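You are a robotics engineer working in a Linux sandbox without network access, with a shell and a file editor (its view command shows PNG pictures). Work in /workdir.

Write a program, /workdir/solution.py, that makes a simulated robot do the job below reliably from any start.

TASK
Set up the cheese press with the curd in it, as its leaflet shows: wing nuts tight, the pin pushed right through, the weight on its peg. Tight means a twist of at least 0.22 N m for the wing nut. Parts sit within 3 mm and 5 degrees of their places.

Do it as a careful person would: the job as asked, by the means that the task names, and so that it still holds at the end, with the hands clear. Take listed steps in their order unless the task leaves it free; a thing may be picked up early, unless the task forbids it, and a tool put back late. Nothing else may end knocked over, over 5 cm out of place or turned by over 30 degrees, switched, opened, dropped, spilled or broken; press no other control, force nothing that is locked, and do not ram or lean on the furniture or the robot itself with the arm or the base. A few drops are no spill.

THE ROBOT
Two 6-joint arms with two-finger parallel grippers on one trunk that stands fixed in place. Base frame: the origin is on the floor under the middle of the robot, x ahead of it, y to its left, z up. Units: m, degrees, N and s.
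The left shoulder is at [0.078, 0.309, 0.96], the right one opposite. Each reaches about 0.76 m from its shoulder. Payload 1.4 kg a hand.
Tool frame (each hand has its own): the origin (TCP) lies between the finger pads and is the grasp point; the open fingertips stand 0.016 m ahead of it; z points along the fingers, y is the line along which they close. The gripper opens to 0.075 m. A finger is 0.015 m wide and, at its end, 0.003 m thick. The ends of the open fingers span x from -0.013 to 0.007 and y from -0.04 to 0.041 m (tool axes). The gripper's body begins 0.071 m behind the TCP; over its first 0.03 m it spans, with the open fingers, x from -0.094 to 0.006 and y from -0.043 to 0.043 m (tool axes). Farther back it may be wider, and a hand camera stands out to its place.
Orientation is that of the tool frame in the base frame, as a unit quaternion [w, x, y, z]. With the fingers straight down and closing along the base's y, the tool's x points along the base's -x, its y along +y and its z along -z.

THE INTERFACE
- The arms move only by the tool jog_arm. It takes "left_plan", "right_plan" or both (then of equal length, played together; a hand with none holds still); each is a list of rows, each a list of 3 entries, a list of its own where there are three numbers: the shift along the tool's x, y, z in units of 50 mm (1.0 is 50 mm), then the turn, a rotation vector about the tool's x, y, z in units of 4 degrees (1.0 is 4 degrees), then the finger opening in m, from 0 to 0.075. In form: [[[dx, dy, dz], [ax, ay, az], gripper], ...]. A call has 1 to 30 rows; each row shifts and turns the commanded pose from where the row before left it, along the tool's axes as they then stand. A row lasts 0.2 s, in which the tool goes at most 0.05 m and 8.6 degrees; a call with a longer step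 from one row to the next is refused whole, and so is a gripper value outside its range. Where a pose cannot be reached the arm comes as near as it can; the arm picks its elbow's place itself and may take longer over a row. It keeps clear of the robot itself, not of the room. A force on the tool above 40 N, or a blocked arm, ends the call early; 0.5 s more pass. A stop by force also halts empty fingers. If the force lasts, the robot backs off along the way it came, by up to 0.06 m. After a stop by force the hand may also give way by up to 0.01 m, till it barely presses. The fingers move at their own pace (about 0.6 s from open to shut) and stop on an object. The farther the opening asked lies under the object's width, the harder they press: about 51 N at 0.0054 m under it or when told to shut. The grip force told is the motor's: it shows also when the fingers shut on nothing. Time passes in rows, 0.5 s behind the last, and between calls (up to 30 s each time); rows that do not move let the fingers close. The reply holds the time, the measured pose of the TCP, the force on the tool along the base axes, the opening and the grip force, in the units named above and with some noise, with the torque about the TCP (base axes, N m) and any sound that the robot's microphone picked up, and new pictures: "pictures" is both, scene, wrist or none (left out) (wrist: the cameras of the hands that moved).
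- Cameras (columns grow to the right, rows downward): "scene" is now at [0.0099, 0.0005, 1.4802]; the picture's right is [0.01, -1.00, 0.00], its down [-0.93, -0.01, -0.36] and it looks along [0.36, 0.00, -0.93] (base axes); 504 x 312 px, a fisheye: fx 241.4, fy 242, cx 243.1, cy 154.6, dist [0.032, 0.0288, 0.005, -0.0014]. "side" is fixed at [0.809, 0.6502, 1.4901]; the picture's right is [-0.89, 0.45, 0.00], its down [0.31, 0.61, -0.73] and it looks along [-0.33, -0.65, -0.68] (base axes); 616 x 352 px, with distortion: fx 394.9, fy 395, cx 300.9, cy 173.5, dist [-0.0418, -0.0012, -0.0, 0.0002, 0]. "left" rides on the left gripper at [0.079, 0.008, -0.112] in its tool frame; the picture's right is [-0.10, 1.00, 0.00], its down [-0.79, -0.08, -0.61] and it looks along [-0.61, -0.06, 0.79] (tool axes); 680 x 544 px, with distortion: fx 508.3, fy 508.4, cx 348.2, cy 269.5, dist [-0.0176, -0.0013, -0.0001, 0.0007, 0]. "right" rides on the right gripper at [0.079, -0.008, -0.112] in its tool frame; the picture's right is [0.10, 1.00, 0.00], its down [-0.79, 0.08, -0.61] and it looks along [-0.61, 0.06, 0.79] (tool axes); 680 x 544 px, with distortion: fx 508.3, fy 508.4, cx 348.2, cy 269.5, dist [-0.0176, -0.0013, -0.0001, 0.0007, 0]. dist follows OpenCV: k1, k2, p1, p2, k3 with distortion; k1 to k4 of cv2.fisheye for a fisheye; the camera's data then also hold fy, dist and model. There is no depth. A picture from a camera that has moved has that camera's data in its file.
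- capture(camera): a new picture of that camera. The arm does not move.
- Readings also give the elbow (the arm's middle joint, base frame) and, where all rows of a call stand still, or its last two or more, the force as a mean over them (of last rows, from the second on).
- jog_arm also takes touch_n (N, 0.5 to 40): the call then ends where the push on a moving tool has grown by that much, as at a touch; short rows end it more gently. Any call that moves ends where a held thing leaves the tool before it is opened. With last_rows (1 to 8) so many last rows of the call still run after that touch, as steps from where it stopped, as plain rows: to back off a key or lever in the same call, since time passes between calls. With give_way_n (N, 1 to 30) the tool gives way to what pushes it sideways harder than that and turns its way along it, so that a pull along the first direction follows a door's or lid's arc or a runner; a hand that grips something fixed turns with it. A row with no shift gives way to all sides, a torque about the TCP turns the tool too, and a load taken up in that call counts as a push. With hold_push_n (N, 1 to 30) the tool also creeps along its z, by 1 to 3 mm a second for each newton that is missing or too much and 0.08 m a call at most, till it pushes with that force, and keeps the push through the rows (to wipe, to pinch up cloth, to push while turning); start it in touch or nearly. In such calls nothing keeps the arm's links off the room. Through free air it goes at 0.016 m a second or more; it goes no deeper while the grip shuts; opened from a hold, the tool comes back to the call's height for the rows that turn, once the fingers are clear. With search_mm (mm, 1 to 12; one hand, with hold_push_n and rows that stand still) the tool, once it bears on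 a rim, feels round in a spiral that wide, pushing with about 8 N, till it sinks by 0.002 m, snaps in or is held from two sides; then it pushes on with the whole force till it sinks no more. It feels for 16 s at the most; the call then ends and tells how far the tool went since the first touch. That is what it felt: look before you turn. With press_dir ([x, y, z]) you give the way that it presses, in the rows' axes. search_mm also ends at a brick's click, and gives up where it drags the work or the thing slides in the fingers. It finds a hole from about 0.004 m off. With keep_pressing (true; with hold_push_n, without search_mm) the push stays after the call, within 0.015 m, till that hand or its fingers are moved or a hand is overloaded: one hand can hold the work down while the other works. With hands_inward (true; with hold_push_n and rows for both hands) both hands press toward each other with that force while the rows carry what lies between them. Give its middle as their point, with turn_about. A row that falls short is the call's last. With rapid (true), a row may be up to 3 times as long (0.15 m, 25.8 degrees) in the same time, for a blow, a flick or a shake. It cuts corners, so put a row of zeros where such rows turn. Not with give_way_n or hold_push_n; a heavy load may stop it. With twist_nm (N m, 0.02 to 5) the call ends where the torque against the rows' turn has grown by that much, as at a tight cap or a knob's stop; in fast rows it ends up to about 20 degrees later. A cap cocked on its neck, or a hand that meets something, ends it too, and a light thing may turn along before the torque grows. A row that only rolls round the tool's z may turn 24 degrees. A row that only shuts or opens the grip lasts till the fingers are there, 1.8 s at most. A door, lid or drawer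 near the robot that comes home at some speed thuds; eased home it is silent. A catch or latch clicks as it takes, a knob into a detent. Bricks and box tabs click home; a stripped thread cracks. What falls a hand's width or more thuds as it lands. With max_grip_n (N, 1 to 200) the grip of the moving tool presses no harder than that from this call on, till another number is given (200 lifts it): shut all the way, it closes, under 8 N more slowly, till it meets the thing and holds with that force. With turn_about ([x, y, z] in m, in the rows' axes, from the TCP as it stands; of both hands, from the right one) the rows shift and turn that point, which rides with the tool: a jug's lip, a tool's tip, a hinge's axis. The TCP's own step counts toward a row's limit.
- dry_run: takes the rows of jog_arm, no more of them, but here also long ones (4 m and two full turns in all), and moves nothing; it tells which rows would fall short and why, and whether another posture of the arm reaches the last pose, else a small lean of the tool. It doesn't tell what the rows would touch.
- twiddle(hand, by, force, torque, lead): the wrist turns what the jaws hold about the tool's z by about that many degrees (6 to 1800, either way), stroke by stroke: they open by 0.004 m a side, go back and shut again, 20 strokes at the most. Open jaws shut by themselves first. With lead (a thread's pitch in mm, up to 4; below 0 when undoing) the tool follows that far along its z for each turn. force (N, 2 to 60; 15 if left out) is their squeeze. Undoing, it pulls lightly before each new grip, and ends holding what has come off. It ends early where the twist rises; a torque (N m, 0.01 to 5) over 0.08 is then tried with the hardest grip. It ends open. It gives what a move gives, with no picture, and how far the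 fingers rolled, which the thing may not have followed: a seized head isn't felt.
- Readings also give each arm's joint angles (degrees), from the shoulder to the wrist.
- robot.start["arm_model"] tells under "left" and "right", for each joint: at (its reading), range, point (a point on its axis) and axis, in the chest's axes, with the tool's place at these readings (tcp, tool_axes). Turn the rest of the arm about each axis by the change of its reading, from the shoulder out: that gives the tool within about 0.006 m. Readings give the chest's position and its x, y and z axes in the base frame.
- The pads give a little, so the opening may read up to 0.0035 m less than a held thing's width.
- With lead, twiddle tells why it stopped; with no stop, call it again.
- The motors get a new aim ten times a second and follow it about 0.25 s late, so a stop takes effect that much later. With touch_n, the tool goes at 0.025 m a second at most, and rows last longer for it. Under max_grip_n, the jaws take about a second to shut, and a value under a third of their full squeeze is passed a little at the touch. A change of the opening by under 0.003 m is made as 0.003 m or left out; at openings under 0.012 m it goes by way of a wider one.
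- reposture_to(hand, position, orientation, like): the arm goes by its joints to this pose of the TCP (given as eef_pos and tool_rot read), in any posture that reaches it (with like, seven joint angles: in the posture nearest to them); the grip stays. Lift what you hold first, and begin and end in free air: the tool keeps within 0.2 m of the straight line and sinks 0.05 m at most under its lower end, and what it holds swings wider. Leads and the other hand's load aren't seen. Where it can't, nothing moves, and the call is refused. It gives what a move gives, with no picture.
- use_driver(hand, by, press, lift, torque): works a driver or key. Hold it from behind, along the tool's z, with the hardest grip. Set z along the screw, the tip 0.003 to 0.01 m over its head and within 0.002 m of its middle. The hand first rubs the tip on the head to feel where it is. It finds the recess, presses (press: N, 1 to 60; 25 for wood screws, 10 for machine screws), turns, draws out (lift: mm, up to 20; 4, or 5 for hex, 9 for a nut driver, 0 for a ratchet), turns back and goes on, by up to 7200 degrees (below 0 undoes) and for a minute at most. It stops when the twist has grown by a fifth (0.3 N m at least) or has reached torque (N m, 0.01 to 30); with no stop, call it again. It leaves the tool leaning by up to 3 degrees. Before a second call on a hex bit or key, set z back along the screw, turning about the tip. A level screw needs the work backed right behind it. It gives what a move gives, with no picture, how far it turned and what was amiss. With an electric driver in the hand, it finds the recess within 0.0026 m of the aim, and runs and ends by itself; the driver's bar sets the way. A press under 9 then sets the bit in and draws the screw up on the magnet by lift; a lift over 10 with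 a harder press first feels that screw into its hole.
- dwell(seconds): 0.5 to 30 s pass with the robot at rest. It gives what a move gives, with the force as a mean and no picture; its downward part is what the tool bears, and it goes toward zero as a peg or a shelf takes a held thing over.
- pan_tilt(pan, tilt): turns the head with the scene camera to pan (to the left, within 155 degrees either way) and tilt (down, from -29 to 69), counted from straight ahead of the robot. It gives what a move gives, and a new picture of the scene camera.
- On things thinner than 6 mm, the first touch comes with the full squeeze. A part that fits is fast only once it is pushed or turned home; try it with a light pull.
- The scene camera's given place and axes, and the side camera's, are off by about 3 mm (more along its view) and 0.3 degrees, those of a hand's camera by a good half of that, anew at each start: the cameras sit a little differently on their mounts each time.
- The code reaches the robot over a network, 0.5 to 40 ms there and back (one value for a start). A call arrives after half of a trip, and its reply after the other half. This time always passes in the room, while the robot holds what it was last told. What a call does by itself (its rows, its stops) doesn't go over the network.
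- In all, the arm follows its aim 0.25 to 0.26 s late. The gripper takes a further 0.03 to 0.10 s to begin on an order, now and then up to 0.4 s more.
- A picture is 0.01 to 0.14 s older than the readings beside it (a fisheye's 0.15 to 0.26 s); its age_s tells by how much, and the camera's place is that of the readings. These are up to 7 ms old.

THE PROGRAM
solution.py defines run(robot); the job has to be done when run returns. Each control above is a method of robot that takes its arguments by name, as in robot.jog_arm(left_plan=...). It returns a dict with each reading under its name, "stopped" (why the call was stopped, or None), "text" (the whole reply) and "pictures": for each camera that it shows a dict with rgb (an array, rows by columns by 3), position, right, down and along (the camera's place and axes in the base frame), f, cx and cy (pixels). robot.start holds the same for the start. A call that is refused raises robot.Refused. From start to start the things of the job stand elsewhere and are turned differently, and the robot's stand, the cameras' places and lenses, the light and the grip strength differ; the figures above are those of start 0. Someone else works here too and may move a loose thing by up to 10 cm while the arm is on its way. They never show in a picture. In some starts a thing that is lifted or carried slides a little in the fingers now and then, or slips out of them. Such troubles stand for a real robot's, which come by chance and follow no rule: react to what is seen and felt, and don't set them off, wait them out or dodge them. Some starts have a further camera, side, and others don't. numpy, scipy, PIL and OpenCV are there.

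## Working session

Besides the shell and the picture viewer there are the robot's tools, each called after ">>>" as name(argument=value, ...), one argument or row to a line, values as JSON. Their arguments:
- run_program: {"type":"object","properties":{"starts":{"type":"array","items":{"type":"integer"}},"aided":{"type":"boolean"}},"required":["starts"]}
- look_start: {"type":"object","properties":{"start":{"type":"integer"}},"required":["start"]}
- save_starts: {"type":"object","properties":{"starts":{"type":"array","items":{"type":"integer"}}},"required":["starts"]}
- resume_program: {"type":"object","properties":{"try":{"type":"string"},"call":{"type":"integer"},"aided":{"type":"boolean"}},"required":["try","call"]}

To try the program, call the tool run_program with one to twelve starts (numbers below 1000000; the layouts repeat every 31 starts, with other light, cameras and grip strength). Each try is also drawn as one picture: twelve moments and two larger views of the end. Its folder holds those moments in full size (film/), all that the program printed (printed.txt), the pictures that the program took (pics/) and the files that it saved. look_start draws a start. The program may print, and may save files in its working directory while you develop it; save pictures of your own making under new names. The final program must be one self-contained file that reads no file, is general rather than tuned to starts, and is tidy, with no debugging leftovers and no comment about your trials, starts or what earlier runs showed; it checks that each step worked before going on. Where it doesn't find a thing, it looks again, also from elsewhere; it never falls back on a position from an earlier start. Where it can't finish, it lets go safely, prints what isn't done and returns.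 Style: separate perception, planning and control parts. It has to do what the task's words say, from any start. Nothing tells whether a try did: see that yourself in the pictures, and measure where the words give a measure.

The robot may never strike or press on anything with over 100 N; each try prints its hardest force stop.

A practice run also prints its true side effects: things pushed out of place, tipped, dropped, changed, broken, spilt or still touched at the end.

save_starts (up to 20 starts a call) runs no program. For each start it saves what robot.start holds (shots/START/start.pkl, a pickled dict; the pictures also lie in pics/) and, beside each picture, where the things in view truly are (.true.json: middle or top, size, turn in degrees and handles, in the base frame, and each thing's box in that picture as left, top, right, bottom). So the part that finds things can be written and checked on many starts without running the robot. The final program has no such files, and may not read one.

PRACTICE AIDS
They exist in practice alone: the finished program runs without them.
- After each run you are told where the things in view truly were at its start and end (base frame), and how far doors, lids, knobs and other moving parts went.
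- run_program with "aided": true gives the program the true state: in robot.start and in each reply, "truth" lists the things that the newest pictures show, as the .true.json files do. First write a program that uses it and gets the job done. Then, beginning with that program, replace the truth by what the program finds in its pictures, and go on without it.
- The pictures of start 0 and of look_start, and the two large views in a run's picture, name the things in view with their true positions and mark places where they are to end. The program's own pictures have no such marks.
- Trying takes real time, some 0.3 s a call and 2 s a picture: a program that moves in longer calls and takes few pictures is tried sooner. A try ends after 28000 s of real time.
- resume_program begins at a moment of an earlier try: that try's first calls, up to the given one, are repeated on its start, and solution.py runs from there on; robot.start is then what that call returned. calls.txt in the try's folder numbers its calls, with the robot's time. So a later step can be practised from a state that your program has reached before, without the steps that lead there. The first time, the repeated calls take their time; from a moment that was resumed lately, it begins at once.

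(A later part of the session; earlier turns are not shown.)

```bash
cd /workdir && cat src/22_view.py src/26_scene.py
```

```text
class Lens:
    def __init__(self, picture):
        self.size = np.array(picture["rgb"].shape[1::-1])
        self.focal = np.array([picture["f"], picture.get("fy", picture["f"])])
        self.centre = np.array([picture["cx"], picture["cy"]])
        self.dist, self.fisheye = np.array(picture.get("dist", np.zeros(5))), picture.get("model") == "fisheye"

    def project(self, points):
        """Pixels of points given in the camera's axes."""
        depth = np.maximum(points[..., 2], MM)
        x, y, k = points[..., 0] / depth, points[..., 1] / depth, self.dist.tolist()
        square = x * x + y * y
        if self.fisheye:
            radius = np.sqrt(square) + 1e-9
            angle = np.arctan(radius)
            square = angle * angle
            scale = angle / radius * (1 + square * (k[0] + square * (k[1] + square * (k[2] + square * k[3]))))
            u, v = x * scale, y * scale
        else:
            square = np.minimum(square, 2)
            scale = 1 + square * (k[0] + square * (k[1] + square * k[4])) + 2 * k[2] * y + 2 * k[3] * x
            u, v = x * scale + k[3] * square, y * scale + k[2] * square
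        return np.stack([u, v], axis=-1) * self.focal + self.centre

    def shows(self, pixels, border=3):
        return np.all((pixels > border) & (pixels < self.size - 1 - border), axis=-1)

    def index(self, points):
        """The pixel of each point, counted row by row; what lies outside falls on the border."""
        pixels = np.clip(self.project(points) + 0.5, 0, self.size - 1).astype(np.int32)
        return pixels[..., 1] * self.size[0] + pixels[..., 0]

    def covered(self, bodies, grow):
        """Mask of what these bodies, posed in the camera's axes, cover."""
        mask = np.zeros(self.size[::-1], np.uint8)
        for corners in (carry(pose, solid.corners) for shape, pose in bodies for solid in shape.solids):
            if corners[:, 2].min() > 0.02:
                cv2.fillConvexPoly(mask, cv2.convexHull(self.project(corners).round().astype(np.int32)), 1)
        return cv2.dilate(mask, np.ones((2 * grow + 1,) * 2, np.uint8))


def sample(image, pixels, method=cv2.INTER_LINEAR):
    rows = np.asarray(pixels, np.float32).reshape(-1, pixels.shape[-2], 2)
    return cv2.remap(image, rows, None, method).reshape(pixels.shape[:-1] + image.shape[2:])


class Outline:
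    """The edges of a posed shape that face an eye.

    corners lie on the sharp solid, points on its rounded edges; out is nought except on the rim.
    """

    def __init__(self, shape, pose, eye):
        eye = carry(inverse(pose), eye)
        corners, tangents, first, second = shape.edges.transpose(1, 0, 2)
        facing = [np.sum(normal * (eye - corners), axis=1) > 0 for normal in (first, second)]
        rim, keep, mean = (facing[0] ^ facing[1])[:, None], facing[0] | facing[1], first + second
        out = unit(np.cross(tangents, eye - corners))
        out *= np.sign(np.sum(out * mean, axis=1))[:, None]
        core = mean / (1 + np.sum(first * second, axis=1))[:, None]
        points = corners + shape.softs[:, None] * (np.where(rim, out, unit(mean)) - core)
        trust = np.where(rim[:, 0], 1, 1 / (1 + (shape.softs / MM) ** 2))

        centres, axes, radii = shape.stations[:, :3], shape.stations[:, 3:6], shape.stations[:, 6:]
        sideways = np.cross(axes, eye - centres)
        sine = np.minimum(np.abs(radii) / np.maximum(norm(sideways)[:, None], 1e-6), 1)
        sideways, seen = unit(sideways), sine[:, 0] < 1
        spokes = np.sign(radii) * sideways * np.sqrt(1 - sine ** 2) + np.cross(sideways, axes) * sine
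        flanks = (centres + spokes * np.abs(radii))[seen]

        self.corners, self.points = (carry(pose, np.vstack([p[keep], flanks])) for p in (corners, points))
        self.tangents = spin(pose, np.vstack([tangents[keep], axes[seen]]))
        self.out = spin(pose, np.vstack([(out * rim)[keep], spokes[seen]]))
        self.trust = np.r_[trust[keep], np.ones(len(flanks))]


def in_sight(points, eye, bodies, grow):
    clear, rays = np.ones(len(points), bool), eye - points - 0.045 * unit(eye - points)
    for shape, pose in bodies:
        back = inverse(pose)
        clear &= ~shape.crossed(carry(back, points), spin(back, rays), grow)
    return clear


# Brightness, redness and yellowness of each stuff against the table's wood: mean and spread.
TINTS = {"wood": ((0, 0, 0), (0.16, 0.011, 0.06)),
         "pale": ((0, -0.04, -0.03), (0.23, 0.015, 0.07)),
         "green": ((-0.17, -0.243, -0.25), (0.2, 0.022, 0.065)),
         "red": ((-0.25, 0.112, 0.01), (0.27, 0.038, 0.12)),
         "brass": ((-0.2, -0.12, 0.22), (0.31, 0.047, 0.17)),
         "grey": ((0.22, -0.109, -0.3), (0.24, 0.018, 0.07)),
         "dark": ((-0.62, -0.096, -0.26), (0.13, 0.017, 0.055))}
STUFFS = [*TINTS, "glare"]
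UNKNOWN = len(STUFFS)


def tints(rgb):
    return np.log(rgb.astype(np.float32) + 60) @ np.float32([[0.3, 1, 0], [0.6, -1.25, 1], [0.1, 0.25, -1]])


def wood_tint(views):
    """The table's tint in one camera: it is the reddest of the large surfaces."""
    points, found = grid(spaced(0.33, 0.62, 0.01), spaced(-0.5, 0.5, 0.01), [TABLE_TOP]), []
    for view in views:
        pixels = view.project(points)
        found.append(tints(sample(cv2.blur(view.rgb, (3, 3)), pixels)[view.lens.shows(pixels)
                                                                      & view.unhidden(points, [])]))
    found = np.vstack(found)
    low, high = np.percentile(found[:, 1], [72, 95])
    tint = np.median(found[(found[:, 1] >= low) & (found[:, 1] <= high)], axis=0)
    for _ in range(3):
        tint = np.median(found[np.all(np.abs(found - tint) < [0.5, 0.018, 0.15], axis=1)], axis=0)
    return tint


class View:
    """A picture, the camera that took it and the arms as they stood."""

    FAINT = 0.018

    def __init__(self, picture, camera, postures):
        self.lens, self.camera, self.postures = Lens(picture), camera, dict(postures)
        self.rgb = np.asarray(picture["rgb"])
        tone = cv2.GaussianBlur(np.log(self.rgb.astype(np.float32) + 25), (0, 0), 0.6)
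        tone = tone @ np.float32([[0.4, 1.0, 0.35], [0.45, -1.0, 0.35], [0.15, 0, -0.7]])
        dx, dy = (cv2.Scharr(tone, cv2.CV_32F, *order) / 32 for order in ((1, 0), (0, 1)))
        xx, xy, yy = np.sum(dx * dx, axis=2), np.sum(dx * dy, axis=2), np.sum(dy * dy, axis=2)
        self.slopes = np.dstack([xx + yy, xx - yy, 2 * xy]).astype(np.float16)

    def labels(self, wood):
        """Each pixel's stuff; unknown on the hands and on the picture's border."""
        tint = (tints(cv2.GaussianBlur(self.rgb, (0, 0), 0.8)) - wood).astype(np.float32)
        best, labels = np.full(tint.shape[:2], np.inf), np.zeros(tint.shape[:2], np.uint8)
        for label, (mean, spread) in enumerate(np.float32(list(TINTS.values()))):
            cost = (6 + np.square(tint - mean) @ spread ** -2) * np.prod(spread) ** 0.22
            labels[cost < best], best = label, np.minimum(cost, best)
        labels[(self.rgb[..., 0] > 250) & (labels != STUFFS.index("red"))] = STUFFS.index("glare")
        labels[(self.rgb[..., 1] > 236) | (self.rgb[..., 2] > 200)] = STUFFS.index("grey")
        labels[self.covered([body for posture in self.postures.values() for body in posture.bodies()], 5)] = UNKNOWN
        labels[[0, -1]] = labels[:, [0, -1]] = UNKNOWN
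        return labels

    def covered(self, bodies, grow):
        back = inverse(self.pose())
        return self.lens.covered([(shape, back @ pose) for shape, pose in bodies], grow) > 0

    def pose(self):
        return self.camera.pose(self.postures)

    def project(self, points):
        return self.lens.project(carry(inverse(self.pose()), points))

    def unhidden(self, points, things, held_by=None):
        """Which points neither a thing nor a hand covers."""
        eye = self.pose()[:3, 3]
        clear = in_sight(points, eye, [(t.shape, t.pose(self.postures)) for t in things], -0.4 * MM)
        for hand, posture in self.postures.items():
            clear &= in_sight(points, eye, posture.bodies(), (0.3 if hand == held_by else 2) * MM)
        return clear

    def edges_of(self, thing, things):
        """The thing's visible edge points with their pixels, normals in the picture and weights."""
        line = Outline(thing.shape, thing.pose(self.postures), self.pose()[:3, 3])
        pixels = self.project(line.points)
        keep = self.lens.shows(pixels)
        keep[keep] = self.unhidden(line.corners[keep], {thing, *things}, thing.parent)
        along = self.project(line.points[keep] + line.tangents[keep] * thing.shape.step) - pixels[keep]
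        weights = line.trust[keep] * np.minimum(1, norm(along) / 6)
        return line.points[keep], pixels[keep], unit(along[:, ::-1] * [1, -1]), weights

    def edges_near(self, pixels, normals, reach):
        """Offsets and clearness of the four best edges across each normal."""
        steps = np.arange(-reach - 1, reach + 2)
        lines = pixels[:, None] + steps[:, None] * normals[:, None]
        low, high = np.maximum(lines.min(axis=(0, 1)) - 3, 0).astype(int), (lines.max(axis=(0, 1)) + 4).astype(int)
        slopes = sample(self.slopes[low[1]:high[1], low[0]:high[0]].astype(np.float32), lines - low, cv2.INTER_CUBIC)
        doubled = np.c_[normals[:, 0] ** 2 - normals[:, 1] ** 2, 2 * normals[:, 0] * normals[:, 1]]
        across = np.sum(slopes[..., 1:] * doubled[:, None], axis=2)
        power = np.sqrt(np.maximum(slopes[..., 0] + across, 0) / 2)
        before, here, after = power[:, :-2], power[:, 1:-1], power[:, 2:]
        aligned = np.clip(2.5 * across / (np.abs(slopes[..., 0]) + 1e-9) - 1.2, 0, 1)[:, 1:-1]
        clear = here ** 2 / (here ** 2 + self.FAINT ** 2) * aligned * ((here > before) & (here >= after))
        offsets = steps[1:-1] + np.clip((after - before) / (2 * (2 * here - before - after) + 1e-9), -0.5, 0.5)
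        best = np.argsort(-clear, axis=1)[:, :4]
        return np.take_along_axis(offsets, best, 1), np.take_along_axis(clear, best, 1)


class Match:
    """The edges of one thing in one view, with the picture's edges near them."""

    def __init__(self, view, thing, things, reach):
        self.view, self.thing = view, thing
        self.points, pixels, normals, self.weights = view.edges_of(thing, things)
        if self.weights.sum() < 6:
            return
        self.offsets, self.clear = view.edges_near(pixels, normals, reach)
        moved = view.project(self.points + 0.1 * MM * np.eye(3)[:, None]) - pixels
        slope = np.sum(moved * normals, axis=2).T / (0.1 * MM)
        self.rows = np.hstack([slope, np.cross(self.points, slope)])

    def pull(self, moved, width):
        """Where each edge point is drawn to, and how surely."""
        near = self.clear * np.exp(-0.5 * ((self.offsets - moved[:, None]) / width) ** 2)
        total = near.sum(axis=1)
        return np.sum(near * self.offsets, axis=1) / (total + 1e-9), total / (total + 0.15)

    def supported(self):
        return self.weights @ np.max(self.clear * np.exp(-0.5 * (self.offsets / 1.3) ** 2), axis=1)


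def support(matches):
    """The share of the edges that the pictures bear out."""
    return sum(match.supported() for match in matches) / (sum(match.weights.sum() for match in matches) + 8)


def matches_of(views, seen, things, reach):
    matches = [Match(view, thing, things, reach) for view in views for thing in seen]
    return [match for match in matches if match.weights.sum() >= 6]


def adjust(views, seen, free, things=(), reaches=(8, 4, 3)):
    """Changes the free errors till the edges of the seen things lie on those in the views."""
    ends = np.cumsum([len(error.value) for error in free])
    slots = {error: slice(end - len(error.value), end) for error, end in zip(free, ends)}
    stiffness = np.concatenate([error.spread for error in free]) ** -2
    for reach in reaches:
        matches, rows = matches_of(views, seen, things, reach), []
        for match in matches:
            twist = np.zeros((6, ends[-1]))
            for sign, frame in ((1, match.thing), (-1, match.view.camera)):
                for error, lever in frame.levers(match.view.postures):
                    if error in slots:
                        twist[:, slots[error]] += sign * lever
            rows.append(twist)
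        value, step = np.concatenate([error.value for error in free]), np.zeros(ends[-1])
        for width in np.geomspace(reach / 2, max(0.8, reach / 5), 6):
            normal, drive = np.diag(stiffness), -stiffness * value
            for match, twist in zip(matches, rows):
                target, sure = match.pull(match.rows @ (twist @ step), width)
                weights = match.weights * sure * min(1, 80 / match.weights.sum()) / max(1, width / 2) ** 2
                weighted = match.rows.T * weights
                normal += twist.T @ (weighted @ match.rows) @ twist
                drive += twist.T @ (weighted @ target)
            step = np.linalg.solve(normal, drive)
        for error in free:
            error.value = error.value + step[slots[error]]
    return np.linalg.inv(normal)



class Scene:
    """What is known of the table and of the things on it."""

    def __init__(self, limbs):
        self.limbs, self.things, self.wood = limbs, [], {}
        self.rng, self.table = np.random.default_rng(0), None

    def all(self, kind):
        return [thing for thing in self.things if thing.kind == kind]

    def loose(self):
        """The things that lie about: not in a hand and not in the press."""
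        return [thing for thing in self.things if thing.parent is None and thing.kind != "base"]

    def press(self):
        return [thing for thing in self.things if isinstance(thing.parent, Thing) or thing.kind == "base"]

    def ground(self, places):
        """The height of the table, or of the board or the base on it."""
        heights = np.full(len(places), TABLE_TOP)
        for thing in self.all("board") + self.all("base"):
            slab = thing.shape.solids[0]
            under = slab.distance(carry(inverse(thing.pose()), np.c_[places, heights * 0 + TABLE_TOP + MM])) < 0
            heights[under] = TABLE_TOP + slab.corners[:, 2].max()
        return heights

    def room_distance(self, points, nearer=1):
        """How far the points are from the wall, the leaflets and, so many times over, the table."""
        top = np.maximum(nearer * (points[..., 2] - TABLE_TOP), self.table.near - 0.01 - points[..., 0])
        gaps = np.minimum(top, points[..., 1] - self.table.right)
        for pose in self.table.leaflets:
            gaps = np.minimum(gaps, LEAFLET.distance(carry(inverse(pose), points)))
        return gaps

    def cells(self, step):
        """Places on the table in front of the leaflets."""
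        table = self.table
        places = grid(np.arange(table.near - 0.01, 0.82, step), np.arange(table.right + 0.005, table.left, step))
        behind = [carry(inverse(pose), np.c_[places, np.zeros(len(places))]) for pose in table.leaflets]
        return places[np.all([(p[:, 0] < -0.005) | (np.abs(p[:, 1]) > 0.23) for p in behind], axis=0)]

    def sheets(self, views, whole=False):
        """What the views show of the table top, or all that they show."""
        for camera in {view.camera.parent for view in views} - set(self.wood):
            self.wood[camera] = wood_tint([view for view in views if view.camera.parent == camera])
        floor = None if whole else np.pad(self.cells(0.005), ((0, 0), (0, 1)), constant_values=TABLE_TOP)
        return [Sheet(view, self.wood[view.camera.parent], floor) for view in views]

    def learn_table(self, view):
        """From the head's picture: the table and its two boards."""
        sheet, = self.sheets([view], whole=True)
        self.table, self.things = Table(sheet, self.rng), []
        search = Search(self, [sheet], self.cells(Search.CELL))
        for _ in range(2):
            board, fit = search.find("board")
            if fit < 0.3:
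                raise Trouble("the boards are not to be seen")
            self.things.append(board)
            sheet.explain(board)

    def learn_things(self, head_view, views):
        """From the hands' pictures: how the arms truly stand, and where the parts are."""
        for limb in self.limbs.values():
            own = self.sheets([view for view in views if view.camera is limb.camera], whole=True)
            calibrate(limb, own, self.things, self.rng)
            self.tie([sheet.view for sheet in own], [], (12, 8))
        self.tie(views + [head_view], self.things, (6, 4))
        for kinds, shown in ((["base"], views + [head_view]), (list(COUNTS), views)):
            self.search(self.sheets(shown), kinds, self.cells(Search.CELL))
            self.tie(views + [head_view], self.things, (5, 3))

    def search(self, sheets, kinds, cells):
        """Adds what is still missing of these kinds, as far as it shows."""
        search = Search(self, sheets, cells)
        for sheet, thing in itertools.product(sheets, self.things):
            if thing.kind != "board":
                sheet.explain(thing)
        for least in (0.5, 0.3):
            for kind in kinds:
                while len(self.all(kind)) < COUNTS[kind]:
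                    thing, fit = search.find(kind)
                    if fit < least:
                        break
                    thing.fit = fit,
                    self.things.append(thing)
                    for sheet in sheets:
                        sheet.explain(thing)

    def tie(self, views, free, reaches):
        """Fits the arms' errors, and the places of the free things, to many views at once."""
        hands = {view.camera.parent for view in views} & set(HANDS)
        errors = [error for hand in sorted(hands) for error in self.limbs[hand].errors()]
        errors += [view.postures[view.camera.parent].error if view.camera.parent else view.camera.error
                   for view in views]
        adjust(views, self.things, errors + [thing.error for thing in free], self.things, reaches)
```

```bash
cd /workdir && cat src/50_space.py src/52_moves.py
```

```text
# ======================================================================================
# Planning
# ======================================================================================

class Space:
    """The room as one arm has to keep clear of it.

    The table and the things that are seen from close by may be come nearer to: gaps to them count
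    threefold. The other arm may be given further postures that it is going to take.
    """

    FAR = 0.04

    def __init__(self, scene, hand, postures, without=(), close=(), later=()):
        self.scene, self.limb, self.nearer = scene, postures[hand].limb, 3 if close else 1
        self.chain = self.limb.chain
        other = postures[other_than(hand)]
        joints = np.array([other.joints(), *later])
        self.other_balls = other.limb.chain.balls(joints)[0].reshape(-1, 3)
        self.bodies = [(*body, 1) for tool in other.limb.chain.tool(joints) for body in hand_bodies(tool, other.gap)]
        self.bodies += [(t.shape, t.pose(postures), self.nearer if t in close or t.kind in FLAT else 1)
                        for t in scene.things if t.parent != hand and t not in without]

    def distance(self, points):
        """How far the points are from everything, up to FAR."""
        flat = points.reshape(-1, 3)
        gaps = np.minimum(self.scene.room_distance(flat, self.nearer), self.FAR)
        low, high = flat.min(axis=0) - self.FAR, flat.max(axis=0) + self.FAR
        for shape, pose, factor in self.bodies:
            corners, far = carry(pose, shape.corners), self.FAR / factor
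            first, last = corners.min(axis=0), corners.max(axis=0)
            if np.all(first < high) and np.all(last > low):
                near = np.flatnonzero(np.all((flat > first - far) & (flat < last + far), axis=1))
                gaps[near] = np.minimum(gaps[near], factor * shape.distance(carry(inverse(pose), flat[near])))
        return gaps.reshape(points.shape[:-1])

    def arm_room(self, joints):
        """Room round the forearm and wrist; the other arm is given a wide berth."""
        centres, radii = self.chain.balls(joints)
        tools = self.chain.tool(joints)
        outer = np.concatenate([centres, carry(tools, np.array([[0, 0, 0], [-0.05, 0, -0.08], [0.07, 0, -0.11]]))], -2)
        apart = norm(outer[..., None, :] - self.other_balls).min(axis=(-1, -2)) - 0.11
        beside = np.min(self.scene.room_distance(centres) - radii, axis=-1)
        return np.minimum(apart, beside)

    def room(self, joints, probes):
        """The least gap at each posture; probes are points of the hand and its load in the tool frame."""
        batches = np.array_split(joints, 1 + len(joints) * len(probes) // 60000)
        return np.concatenate([np.minimum(self.distance(carry(self.chain.tool(batch), probes)).min(axis=-1),
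                                          self.arm_room(batch)) for batch in batches]) if len(joints) else np.zeros(0)

    def sweep(self, first, last):
        """Postures about a centimetre apart on the straight line between two."""
        travel = np.abs(last - first) @ [0.5, 0.5, 0.4, 0.25, 0.2, 0.13]
        return np.linspace(first, last, int(travel / 0.015) + 2)

    def route(self, first, last, probes, margin=0.018):
        """Postures to pass on a free way between two, or None."""
        ends = self.chain.tool(np.array([first, last]))
        spare = self.room(np.array([first, last]), probes) - 2 * MM

        def free(stops):
            path = np.vstack([self.sweep(a, b) for a, b in zip(stops, stops[1:])])
            tools = self.chain.tool(path)
            away = norm(tools[:, None, :3, 3] - ends[:, :3, 3])
            return np.all(self.room(path, probes) > np.minimum(margin, np.min(spare + 0.2 * away, axis=1)))

        def raised(joints, tool):
            """The posture itself, and ones with the hand higher up and drawn in."""
            inward = unit((self.chain.foot - tool[:3, 3]) * [1, 1, 0])
            moves = [shift(Z * up + inward * back) @ turn(np.cross(Z, inward) * swing * DEG, tool[:3, 3]) @ tool
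                     for up, back, swing in ((0.05, 0, 0), (0.1, 0.03, 0), (0.1, 0, 20), (0.17, 0.06, 15),
                                             (0.24, 0.08, 30))]
            higher = self.chain.solve(np.array(moves))
            return [[]] + [[q] for q in higher[self.chain.spare(higher) > 2 * DEG]]

        ways = [[first, *up, *down, last] for up in raised(first, ends[0]) for down in raised(last, ends[1])]
        ways.sort(key=lambda stops: sum(len(self.sweep(a, b)) for a, b in zip(stops, stops[1:])))
        hubs = [np.r_[q[0], np.array([15, 75, 55, 90]) * DEG, q[5]] for q in (first, last)]
        ways += [[first, *up, *hubs, *down, last]
                 for up in raised(first, ends[0])[:3] for down in raised(last, ends[1])[:3]]
        return next((stops[1:] for stops in ways if free(stops)), None)


def hand_probes(gap, load=None):
    """Points on the hand, and on the thing that it holds, in the tool frame."""
    (palm, _), *fingers = hand_bodies(np.eye(4), gap)
    points = [thinned(palm.sparse, 0.022)] + [carry(pose, shape.sparse) for shape, pose in fingers]
    points += [carry(pose, shape.edges[shape.edges[:, 0, 2] > -0.015, 0]) for shape, pose in fingers]
    return np.vstack(points + ([carry(load.local(), load.shape.sparse)] if load else []))


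def effort(first, last):
    return np.abs(last - first) @ [1, 1, 1, 0.7, 0.7, 0.5]


def aimed_postures(limb, targets, distances, rng):
    """Reachable postures whose hand camera looks at the targets from these distances."""
    count, chain = len(targets), limb.chain
    bearing = np.arctan2(*(targets - chain.foot)[:, 1::-1].T)
    yaw, pitch, lean = rng.uniform([-110, -30, -35], [110, 45, 35], (count, 3)).T * DEG
    axes = tool_axes(bearing + yaw, pitch, lean)
    mount = limb.camera.local()
    rays = unit(rng.uniform([-0.15, -0.4, 1], [0.15, -0.1, 1], (count, 3)))
    offsets = mount[:3, 3] + distances[:, None] * spin(mount, rays)
    joints = chain.solve(pose_of(axes, targets - (axes @ offsets[..., None])[..., 0]))
    radius = norm((chain.tool(np.nan_to_num(joints))[:, :3, 3] - chain.foot)[:, :2])
    return joints[(chain.spare(joints) > 7 * DEG) & (radius > 0.25) & (np.abs(joints[:, 0]) < 75 * DEG)]


def sight(limb, lens, joints, points):
    """How well the open hand's camera shows each point from each posture, 0 to 1, and from where."""
    tools = limb.chain.tool(joints)
    cameras = tools @ limb.camera.local()
    local = carry(inverse(cameras), points)
    pixels = lens.project(local)
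    mask = lens.covered([(shape, inverse(limb.camera.local()) @ pose)
                         for shape, pose in hand_bodies(np.eye(4), WIDE_OPEN)], 12)
    shown = lens.shows(pixels, 25) & (sample(mask, pixels, cv2.INTER_NEAREST) == 0)
    return shown * np.minimum(1, (0.33 / norm(local)) ** 2), unit(cameras[:, None, :3, 3] - points)


def survey_postures(space, lens, cells, start, count, rng):
    """Postures whose pictures together show the cells, from more than one side."""
    targets = cells[rng.integers(len(cells), size=4000)]
    joints = aimed_postures(space.limb, targets, rng.uniform(0.3, 0.48, len(targets)), rng)[:500]
    joints = joints[space.room(joints, hand_probes(WIDE_OPEN)) > 0.025]
    quality, ways = sight(space.limb, lens, joints, cells)
    quality = quality * np.clip(1.5 * ways[..., 2], 0, 1)
    chosen, want = [], np.ones(quality.shape)
    for _ in range(count):
        best = np.argmax(np.sum(quality * want, axis=1))
        alike = np.exp(-(angle_between(ways, ways[best]) / (20 * DEG)) ** 2)
        want *= 1 - np.sqrt(quality[best]) * (0.6 + 0.35 * alike)
        chosen.append(joints[best])
    ordered = [start]
    while chosen:
        ordered.append(chosen.pop(int(np.argmin(effort(ordered[-1], np.array(chosen))))))
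    return ordered[1:]



def viewpoints(space, lens, points, screens, eyes, rng, distances=(0.22, 0.33)):
    """Postures that show the points past the screens, the best first; they look across the eyes' way."""
    middle, count = points.mean(axis=0), 2500
    joints = aimed_postures(space.limb, np.tile(middle, (count, 1)), rng.uniform(*distances, count), rng)[:500]
    quality, ways = sight(space.limb, lens, joints, points)
    places = (space.chain.tool(joints) @ space.limb.camera.local())[:, :3, 3]
    merit = np.clip(4 * ways[:, 0, 2], 0, 1) / norm(places - middle) ** 0.7
    for eye in eyes:
        merit *= np.minimum(np.sin(angle_between(places - middle, eye - middle)), 0.93) + 0.05
    best = np.argsort(-merit * quality.mean(axis=1))[:150]
    best = best[space.room(joints[best], hand_probes(WIDE_OPEN)) > 0.03][:40]
    shown = [np.mean(quality[i] * in_sight(points, places[i], screens, 2 * MM)) for i in best]
    return joints[best[np.argsort(-merit[best] * np.square(shown))]]


class Pinch:
    """A way to take a part, in millimetres: where, along which line the fingers close, how wide it
    is there, and how far the fingertips pass that place. The hand may come from any side of that
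    line. A skewed pinch comes turned about the part's length, and rolls the part straight."""

    def __init__(self, point, closing, width, bite, cost=0, margin=9, skew=0, exact=True):
        self.point, self.width, self.cost, self.exact = np.array(point) * MM, width * MM, cost, exact
        self.opening = min(WIDE_OPEN, (width + 2 * margin) * MM)
        self.closing = unit(closing)
        first = unit(np.cross(closing, X if abs(closing[2]) else Z))
        ways = rotation(self.closing * np.arange(0, 360, 15)[:, None] * DEG) @ first
        axes = np.array([np.c_[np.cross(y, z), y, z] for y in both(self.closing) for z in ways])
        self.holds = pose_of(axes, self.point + axes[..., 2] * (bite * MM - FINGERTIP))
        self.takes = turn(X * skew * DEG, self.point) @ self.holds


def skewed(point, closing, width, bite):
    return [Pinch(point, closing, width, bite, 3 + abs(skew) / 10, 9, skew, False) for skew in (-38, -20, 20, 38)]


PINCHES = {
    "base": [Pinch((0, 0, 85), Y, 8, 12, margin=12)],
    "dish": [Pinch((48.7, 0, 13), X, 3, 6, margin=6)],
    "mould": [Pinch((0, 0, 38), Y, 67, 10), Pinch((31.7, 0, 44), X, 4, 8, 4)],
    "curd": [Pinch((0, 0, 32), Y, 54, 5), Pinch((0, 0, 20), Y, 54, 8, 4, exact=False)],
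    "follower": [Pinch((0, 0, 21), Y, 28, 6), Pinch((0, 0, 7), Y, 58, 4, 4, 7, exact=False)],
    "pillar": [Pinch((0, 0, 72), Y, 26, 9), Pinch((0, 0, 55), Y, 26, 8, 1, 6)],
    "bridge": [Pinch((x, 0, 10), Y, 38, 6, abs(x + 5) / 30) for x in (-45, -5, 25)]
    + [Pinch((PIVOT[0], 0, 48), Y, 31, 10, 1), Pinch((10, 0, 8), Z, 16, 8, 2, exact=False)]
    + [Pinch((PIVOT[0], y, 48), X, 22, 8, 2) for y in both(11.5)],
    "nut": [Pinch((0, 0, 7), rotation(Z * yaw * DEG) @ Y, 17, 4.5, abs(yaw) / 20) for yaw in (-25, 0, 25)]
    + [Pinch((0, 0, 13), X, 37, 5, 4, exact=False), Pinch((0, 0, 5.5), Z, 11, 5, 3, 6, exact=False)],
    "plunger": [Pinch((0, 0, 51), Y, 22, 6.5), Pinch((0, 0, 51), Y, 22, 5, 1.5, 5)],
    "lever": [Pinch((x, 0, 13), Y, 14, 8, abs(x - 10) / 40) for x in (-30, 10, 50)]
    + [Pinch((x, 0, 11), Z, 22, 4.5, 2, exact=False) for x in (-40, 0, 40)]
    + [Pinch((LEVER_PEG, 0, 31), X, 8, 6, 4, exact=False)]
    + skewed((0, 0, 14), Y, 14, 5) + skewed((0, 0, 11), Z, 22, 2),
    "pin": [Pinch((0, 0, 10), Y, 16, 5.5), Pinch((0, 0, 10), X, 18.6, 5.5, 0.5)],
    "weight": [Pinch((0, 0, 16), Y, 44, 9), Pinch((0, 0, 16), Y, 44, 8, 1.5, 5)],
}
SQUEEZE = {"base": 20, "mould": 13, "curd": 4, "weight": 45}
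BURDEN = {"weight": 3.2, "curd": 0.9, "dish": 1, "bridge": 1, "mould": 0.6, "lever": 0.5}
BACK = 0.045


class Seat:
    """Where a part belongs on another, in millimetres. It enters its fit this deep before it sits,
    coming from the way; a drop is the height from which it may be let go."""

    def __init__(self, kind, host, place, depth, foci=((0, 0, 0),), way=Z, drops=(0,)):
        self.kind, self.host, self.way, self.depth = kind, host, way, depth * MM
        self.pose = pose_of(rotation(align(Z, way)), np.array(place) * MM)
        self.foci, self.drops = np.array(foci) * MM, np.array(drops) * MM
        self.turns = symmetries("dish" if kind in ROUND + ("nut", "pin") else kind)
        self.thing = None


def seats():
    """The leaflet's steps in their order."""
    bridge = DECK + 92
    return [Seat("dish", "base", (PRESS_AXIS, 0, DECK), 7, np.c_[STUDS - (PRESS_AXIS, 0), np.zeros(4)]),
            Seat("mould", "dish", (0, 0, 3), 5, [(x, y, 0) for x, y in grid(both(24), both(24))]),
            Seat("curd", "mould", (0, 0, 4), 48, [(x, y, 0) for x, y in grid(both(20), both(20))], drops=(22, 26, 30)),
            Seat("follower", "mould", (0, 0, 44), 8, [(x, y, 0) for x, y in grid(both(20), both(20))]),
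            *[Seat("pillar", "base", (x, 0, DECK), ROD_TOP - DECK) for x in RODS],
            Seat("bridge", "base", (PRESS_AXIS, 0, bridge), ROD_TOP - bridge, [(x, 0, 0) for x in both(ROD_SPAN)]),
            *[Seat("nut", "base", (x, 0, bridge + 16), ROD_TOP - bridge - 16) for x in RODS],
            Seat("plunger", "bridge", (0, 0, -19), 35),
            Seat("lever", "bridge", (PIVOT[0] - LEVER_HOLE[0], 0, PIVOT[1] - LEVER_HOLE[1]), 22, [(LEVER_HOLE[0], 0, 0)]),
            Seat("pin", "bridge", (PIVOT[0], -15.5, PIVOT[1]), 37, [(0, 0, -37)], way=-Y),
            Seat("weight", "lever", (LEVER_PEG, 0, 22), 16)]


def tool_costs(space, stations, gap):
    """How awkward each run of tool poses is; infinite where it is out of reach or blocked.

    The first two poses of a run are checked for room, with the fingers this far apart.
    """
    costs = np.full(stations.shape[:-3], np.inf)
    index = np.nonzero(stations[..., 0, 2, 2] < 0.15)
    joints = space.chain.solve(stations[index])
    spare = space.chain.spare(joints).min(axis=1)
    radius = norm((stations[index][:, 0, :3, 3] - space.chain.foot)[:, :2])
    keep = (spare > 3 * DEG) & (radius > 0.2) & (np.abs(joints[:, 0, 0]) < 85 * DEG)
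    index, joints, spare = tuple(i[keep] for i in index), joints[keep], spare[keep]
    room = space.room(joints[:, 0], hand_probes(gap))
    room[room > 3 * MM] = np.minimum(room[room > 3 * MM], space.room(joints[room > 3 * MM, 1], hand_probes(gap)))
    tilt = angle_between(stations[index][:, 0, :3, 2], -Z)
    costs[index] = (np.interp(spare / DEG, [3, 10, 25], [4, 1, 0]) + (tilt / (50 * DEG)) ** 2
                    + ((joints[:, 0, 4] - 90 * DEG) / (45 * DEG)) ** 2 + (joints[:, 0, 5] / (140 * DEG)) ** 2
                    + np.where(room > 3 * MM, np.interp(room / MM, [3, 7, 15], [5, 2, 0]), np.inf))
    return costs


def pick_costs(space, poses, takes, opening):
    """A table by take and by pose of the part."""
    tools = poses @ takes[:, None]
    return tool_costs(space, np.stack([tools, tools @ shift(-Z * BACK), shift(Z * BACK) @ tools], axis=2), opening)


def place_costs(space, goals, holds, width, stroke):
    """A table by hold and by goal; the part comes in over the stroke."""
    tools = goals @ holds[:, None]
    stations = np.stack([tools, shift(stroke) @ tools, tools @ shift(-Z * 0.035)], axis=2)
    return tool_costs(space, stations, min(WIDE_OPEN, width + 0.01))


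class Goal:
    """The poses in which a part may be put down, what each costs, and the stroke that leads there."""

    def __init__(self, poses, stroke, costs=0, exact=False):
        self.poses, self.stroke, self.costs, self.exact = poses, stroke, costs, exact

    def table(self, space, holds, width):
        return place_costs(space, self.poses, holds, width, self.stroke) + self.costs


def goal_of(seat, host_pose):
    way = spin(host_pose, seat.way)
    poses = shift(way * seat.drops[:, None])[:, None] @ host_pose @ seat.pose @ seat.turns
    return Goal(poses.reshape(-1, 4, 4), way * (seat.depth + 0.015 - seat.drops[0]),
                np.repeat(seat.drops / 0.008, len(seat.turns)), exact=True)


class Take:
    """A hand's pinch on a part: the tool's pose in the part's axes as it comes, and as it holds."""

    def __init__(self, cost, hand=None, pinch=None, take=None, hold=None):
        self.cost, self.hand, self.pinch, self.take, self.hold = cost, hand, pinch, take, hold


class Mover:
    """Chooses the hand and the pinch that bring a part to a goal, by way of the table if need be."""

    def __init__(self, scene, postures, thing):
        self.scene, self.postures, self.thing, self.kind = scene, postures, thing, thing.kind
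        self.turns, self.placings = symmetries(thing.kind), {}

    def placing(self, hand, pinch, goal):
        """The cost of the best way to the goal for each hold."""
        if (hand, pinch, goal) not in self.placings:
            space = Space(self.scene, hand, self.postures, [self.thing], self.scene.press())
            costs = goal.table(space, pinch.holds, pinch.width).min(axis=1)
            if self.kind == "nut" and goal.exact:
                costs += np.where(pinch.holds[:, 2, 2] < -0.95, 8 * (1 + pinch.holds[:, 2, 2]) ** 0.5, np.inf)
            self.placings[hand, pinch, goal] = costs
        return self.placings[hand, pinch, goal]

    def take(self, pose, goal, hands=HANDS):
        """The best take of the part at a pose that brings it to the goal."""
        best, stand_in = Take(np.inf), Thing(self.kind, pose, FREE)
        for hand in hands:
            space = Space(self.scene, hand, self.postures, [self.thing], [stand_in])
            space.bodies.append((stand_in.shape, pose, space.nearer))
            if norm((stand_in.middle() - space.chain.foot)[:2]) > 0.72 + stand_in.shape.reach:
                continue
            for pinch in PINCHES[self.kind]:
                if pinch.cost >= best.cost or goal.exact and not pinch.exact:
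                    continue
                placing = pinch.cost + self.placing(hand, pinch, goal)
                worth = np.flatnonzero(placing < best.cost)
                costs = pick_costs(space, pose @ self.turns, pinch.takes[worth], pinch.opening) + placing[worth, None]
                if costs.size and costs.min() < best.cost:
                    row, column = np.unravel_index(np.argmin(costs), costs.shape)
                    best = Take(costs.min(), hand, pinch, *(self.turns[column] @ tools[worth[row]]
                                                            for tools in (pinch.takes, pinch.holds)))
        return best

    def stages(self, count, keep_clear=()):
        """Goals on free and level places, within easy reach."""
        scene, shape, rng = self.scene, self.thing.shape, self.scene.rng
        space, found = Space(scene, "left", self.postures, [self.thing, *scene.all("board")]), []
        space.bodies += [(*body, 1) for body in keep_clear]
        rests = [resting(self.kind, down) for down in RESTS[self.kind][:1 + (self.kind in ("plunger", "pillar"))]]
        for place in rng.permutation(scene.cells(0.02)):
            reach = min(norm(place - limb.chain.foot[:2]) for limb in scene.limbs.values())
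            pose = shift([*place, scene.ground(place[None])[0]]) @ turn(Z * rng.uniform(0, 2 * np.pi))
            pose = pose @ rests[rng.integers(len(rests))]
            points = carry(pose, shape.sparse)
            rim = (points[:, None, :2] + grid(*[both(0.012)] * 2)).reshape(-1, 2)
            if 0.27 < reach < 0.47 and rim[:, 0].min() > scene.table.near + 0.03 and np.ptp(scene.ground(rim)) == 0:
                points[:, 2] = np.maximum(points[:, 2], TABLE_TOP + 0.03)
                if space.distance(points).min() > 0.029 and scene.ground(rim)[0] < TABLE_TOP + 0.02:
                    found.append(Goal(pose @ self.turns[::3 if self.kind in ROUND else 1], Z * 0.03))
            if len(found) == count:
                break
        return found

    def plan(self, goal):
        """The first take, and the stage to which it goes if it cannot go straight to the goal."""
        pose = self.thing.pose()
        best, cost = (self.take(pose, goal), None), np.inf
        if best[0].cost < 11:
            return best
        cost = best[0].cost
        for number, stage in enumerate(self.stages(40)):
            if number > 8 and cost < 25:
                break
            first = self.take(pose, stage)
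            total = first.cost + 3 + (min(self.take(stage.poses[0], goal).cost, 40) if first.cost < cost else 0)
            if total < cost:
                best, cost = (first, stage), total
        if not best[0].hand:
            raise Trouble(f"no hand can take the {self.kind}")
        return best


def rod_tops(base):
    return carry(base, np.array([(x, 0, ROD_TOP) for x in RODS]) * MM)


class Drag:
    """Pulls at a rod that bring the base to where the hands can turn the nuts."""

    GYRATION = 0.13

    def __init__(self, scene, base):
        self.scene, self.base = scene, base
        rim = base.shape.edges[:, 0]
        self.rim = thinned(rim[rim[:, 2] < MM], 0.015) + Z * 0.006
        self.feet = np.array([limb.chain.foot[:2] for limb in scene.limbs.values()])

    def costs(self, poses):
        """How poorly the base stands at each pose: its rods out of reach, its weight near the edge."""
        reach = norm(rod_tops(poses)[..., None, :2] - self.feet).min(axis=-1)
        loads = carry(poses, np.array([(0, 0, 0), (0.06, 0, 0), (PRESS_AXIS * MM - 0.02, 0, 0)]))[..., 0].min(axis=-1)
        return (np.sum(np.maximum(reach - 0.42, 0) ** 2, axis=-1) / 0.03 ** 2
                + (np.maximum(self.scene.table.near + 0.06 - loads, 0) / 0.012) ** 2)

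    def gaps(self, poses, things):
        points = carry(poses, self.rim)
        gaps = [t.shape.distance(carry(inverse(t.pose()), points + Z * up)) for t in things for up in (0, 0.014)]
        return np.min(gaps + [self.scene.room_distance(points + Z * 0.03)], axis=(0, -1))

    def pulls(self, pose, things):
        """For both rods and many directions: rod, shift and the base's pose after each step of the pull."""
        rods, angles = grid(np.array(RODS) * MM, np.arange(0, 360, 12) * DEG).T
        ways, poses = np.c_[np.cos(angles), np.sin(angles), 0 * rods], np.tile(pose, (len(rods), 1, 1))
        least, step, found = min(0.008, self.gaps(pose, things) - 0.5 * MM), 0.01, []
        for count in range(1, 25):
            arms = np.cross(Z, poses[:, :3, 0] * rods[:, None])
            swing = np.sum(arms * ways, axis=1) * step / (self.GYRATION ** 2 + rods ** 2)
            poses = shift(ways * step - arms * swing[:, None]) @ turn(Z * swing[:, None], poses[:, :3, 3]) @ poses
            free = (self.gaps(poses, things) > least) & (poses[:, 0, 3] > self.scene.table.near + 0.04)
            rods, ways, poses = rods[free], ways[free], poses[free]
            found += [(rod, way * step * count, after) for rod, way, after in zip(rods, ways, poses) if count > 1]
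            if not free.any():
                break
        return found

    def plan(self, things):
        """Pulls worth making, the best first, looking one pull ahead."""
        now, pulls = self.costs(self.base.pose()), self.pulls(self.base.pose(), things)
        if now < 1 or not pulls:
            return []
        costs = self.costs(np.array([after for *_, after in pulls])) + [3 * norm(way) for _, way, _ in pulls]
        if costs.min() > 1.5:
            for i in {*np.argsort(costs)[:6], *self.scene.rng.permutation(len(pulls))[:14]}:
                ahead = [after for *_, after in self.pulls(pulls[i][2], things)] + [pulls[i][2]]
                costs[i] = min(costs[i], self.costs(np.array(ahead)).min() + 1 + 0.02 * costs[i])
        return [pulls[i] for i in np.argsort(costs)[:30] if costs[i] < now - 0.5]
```

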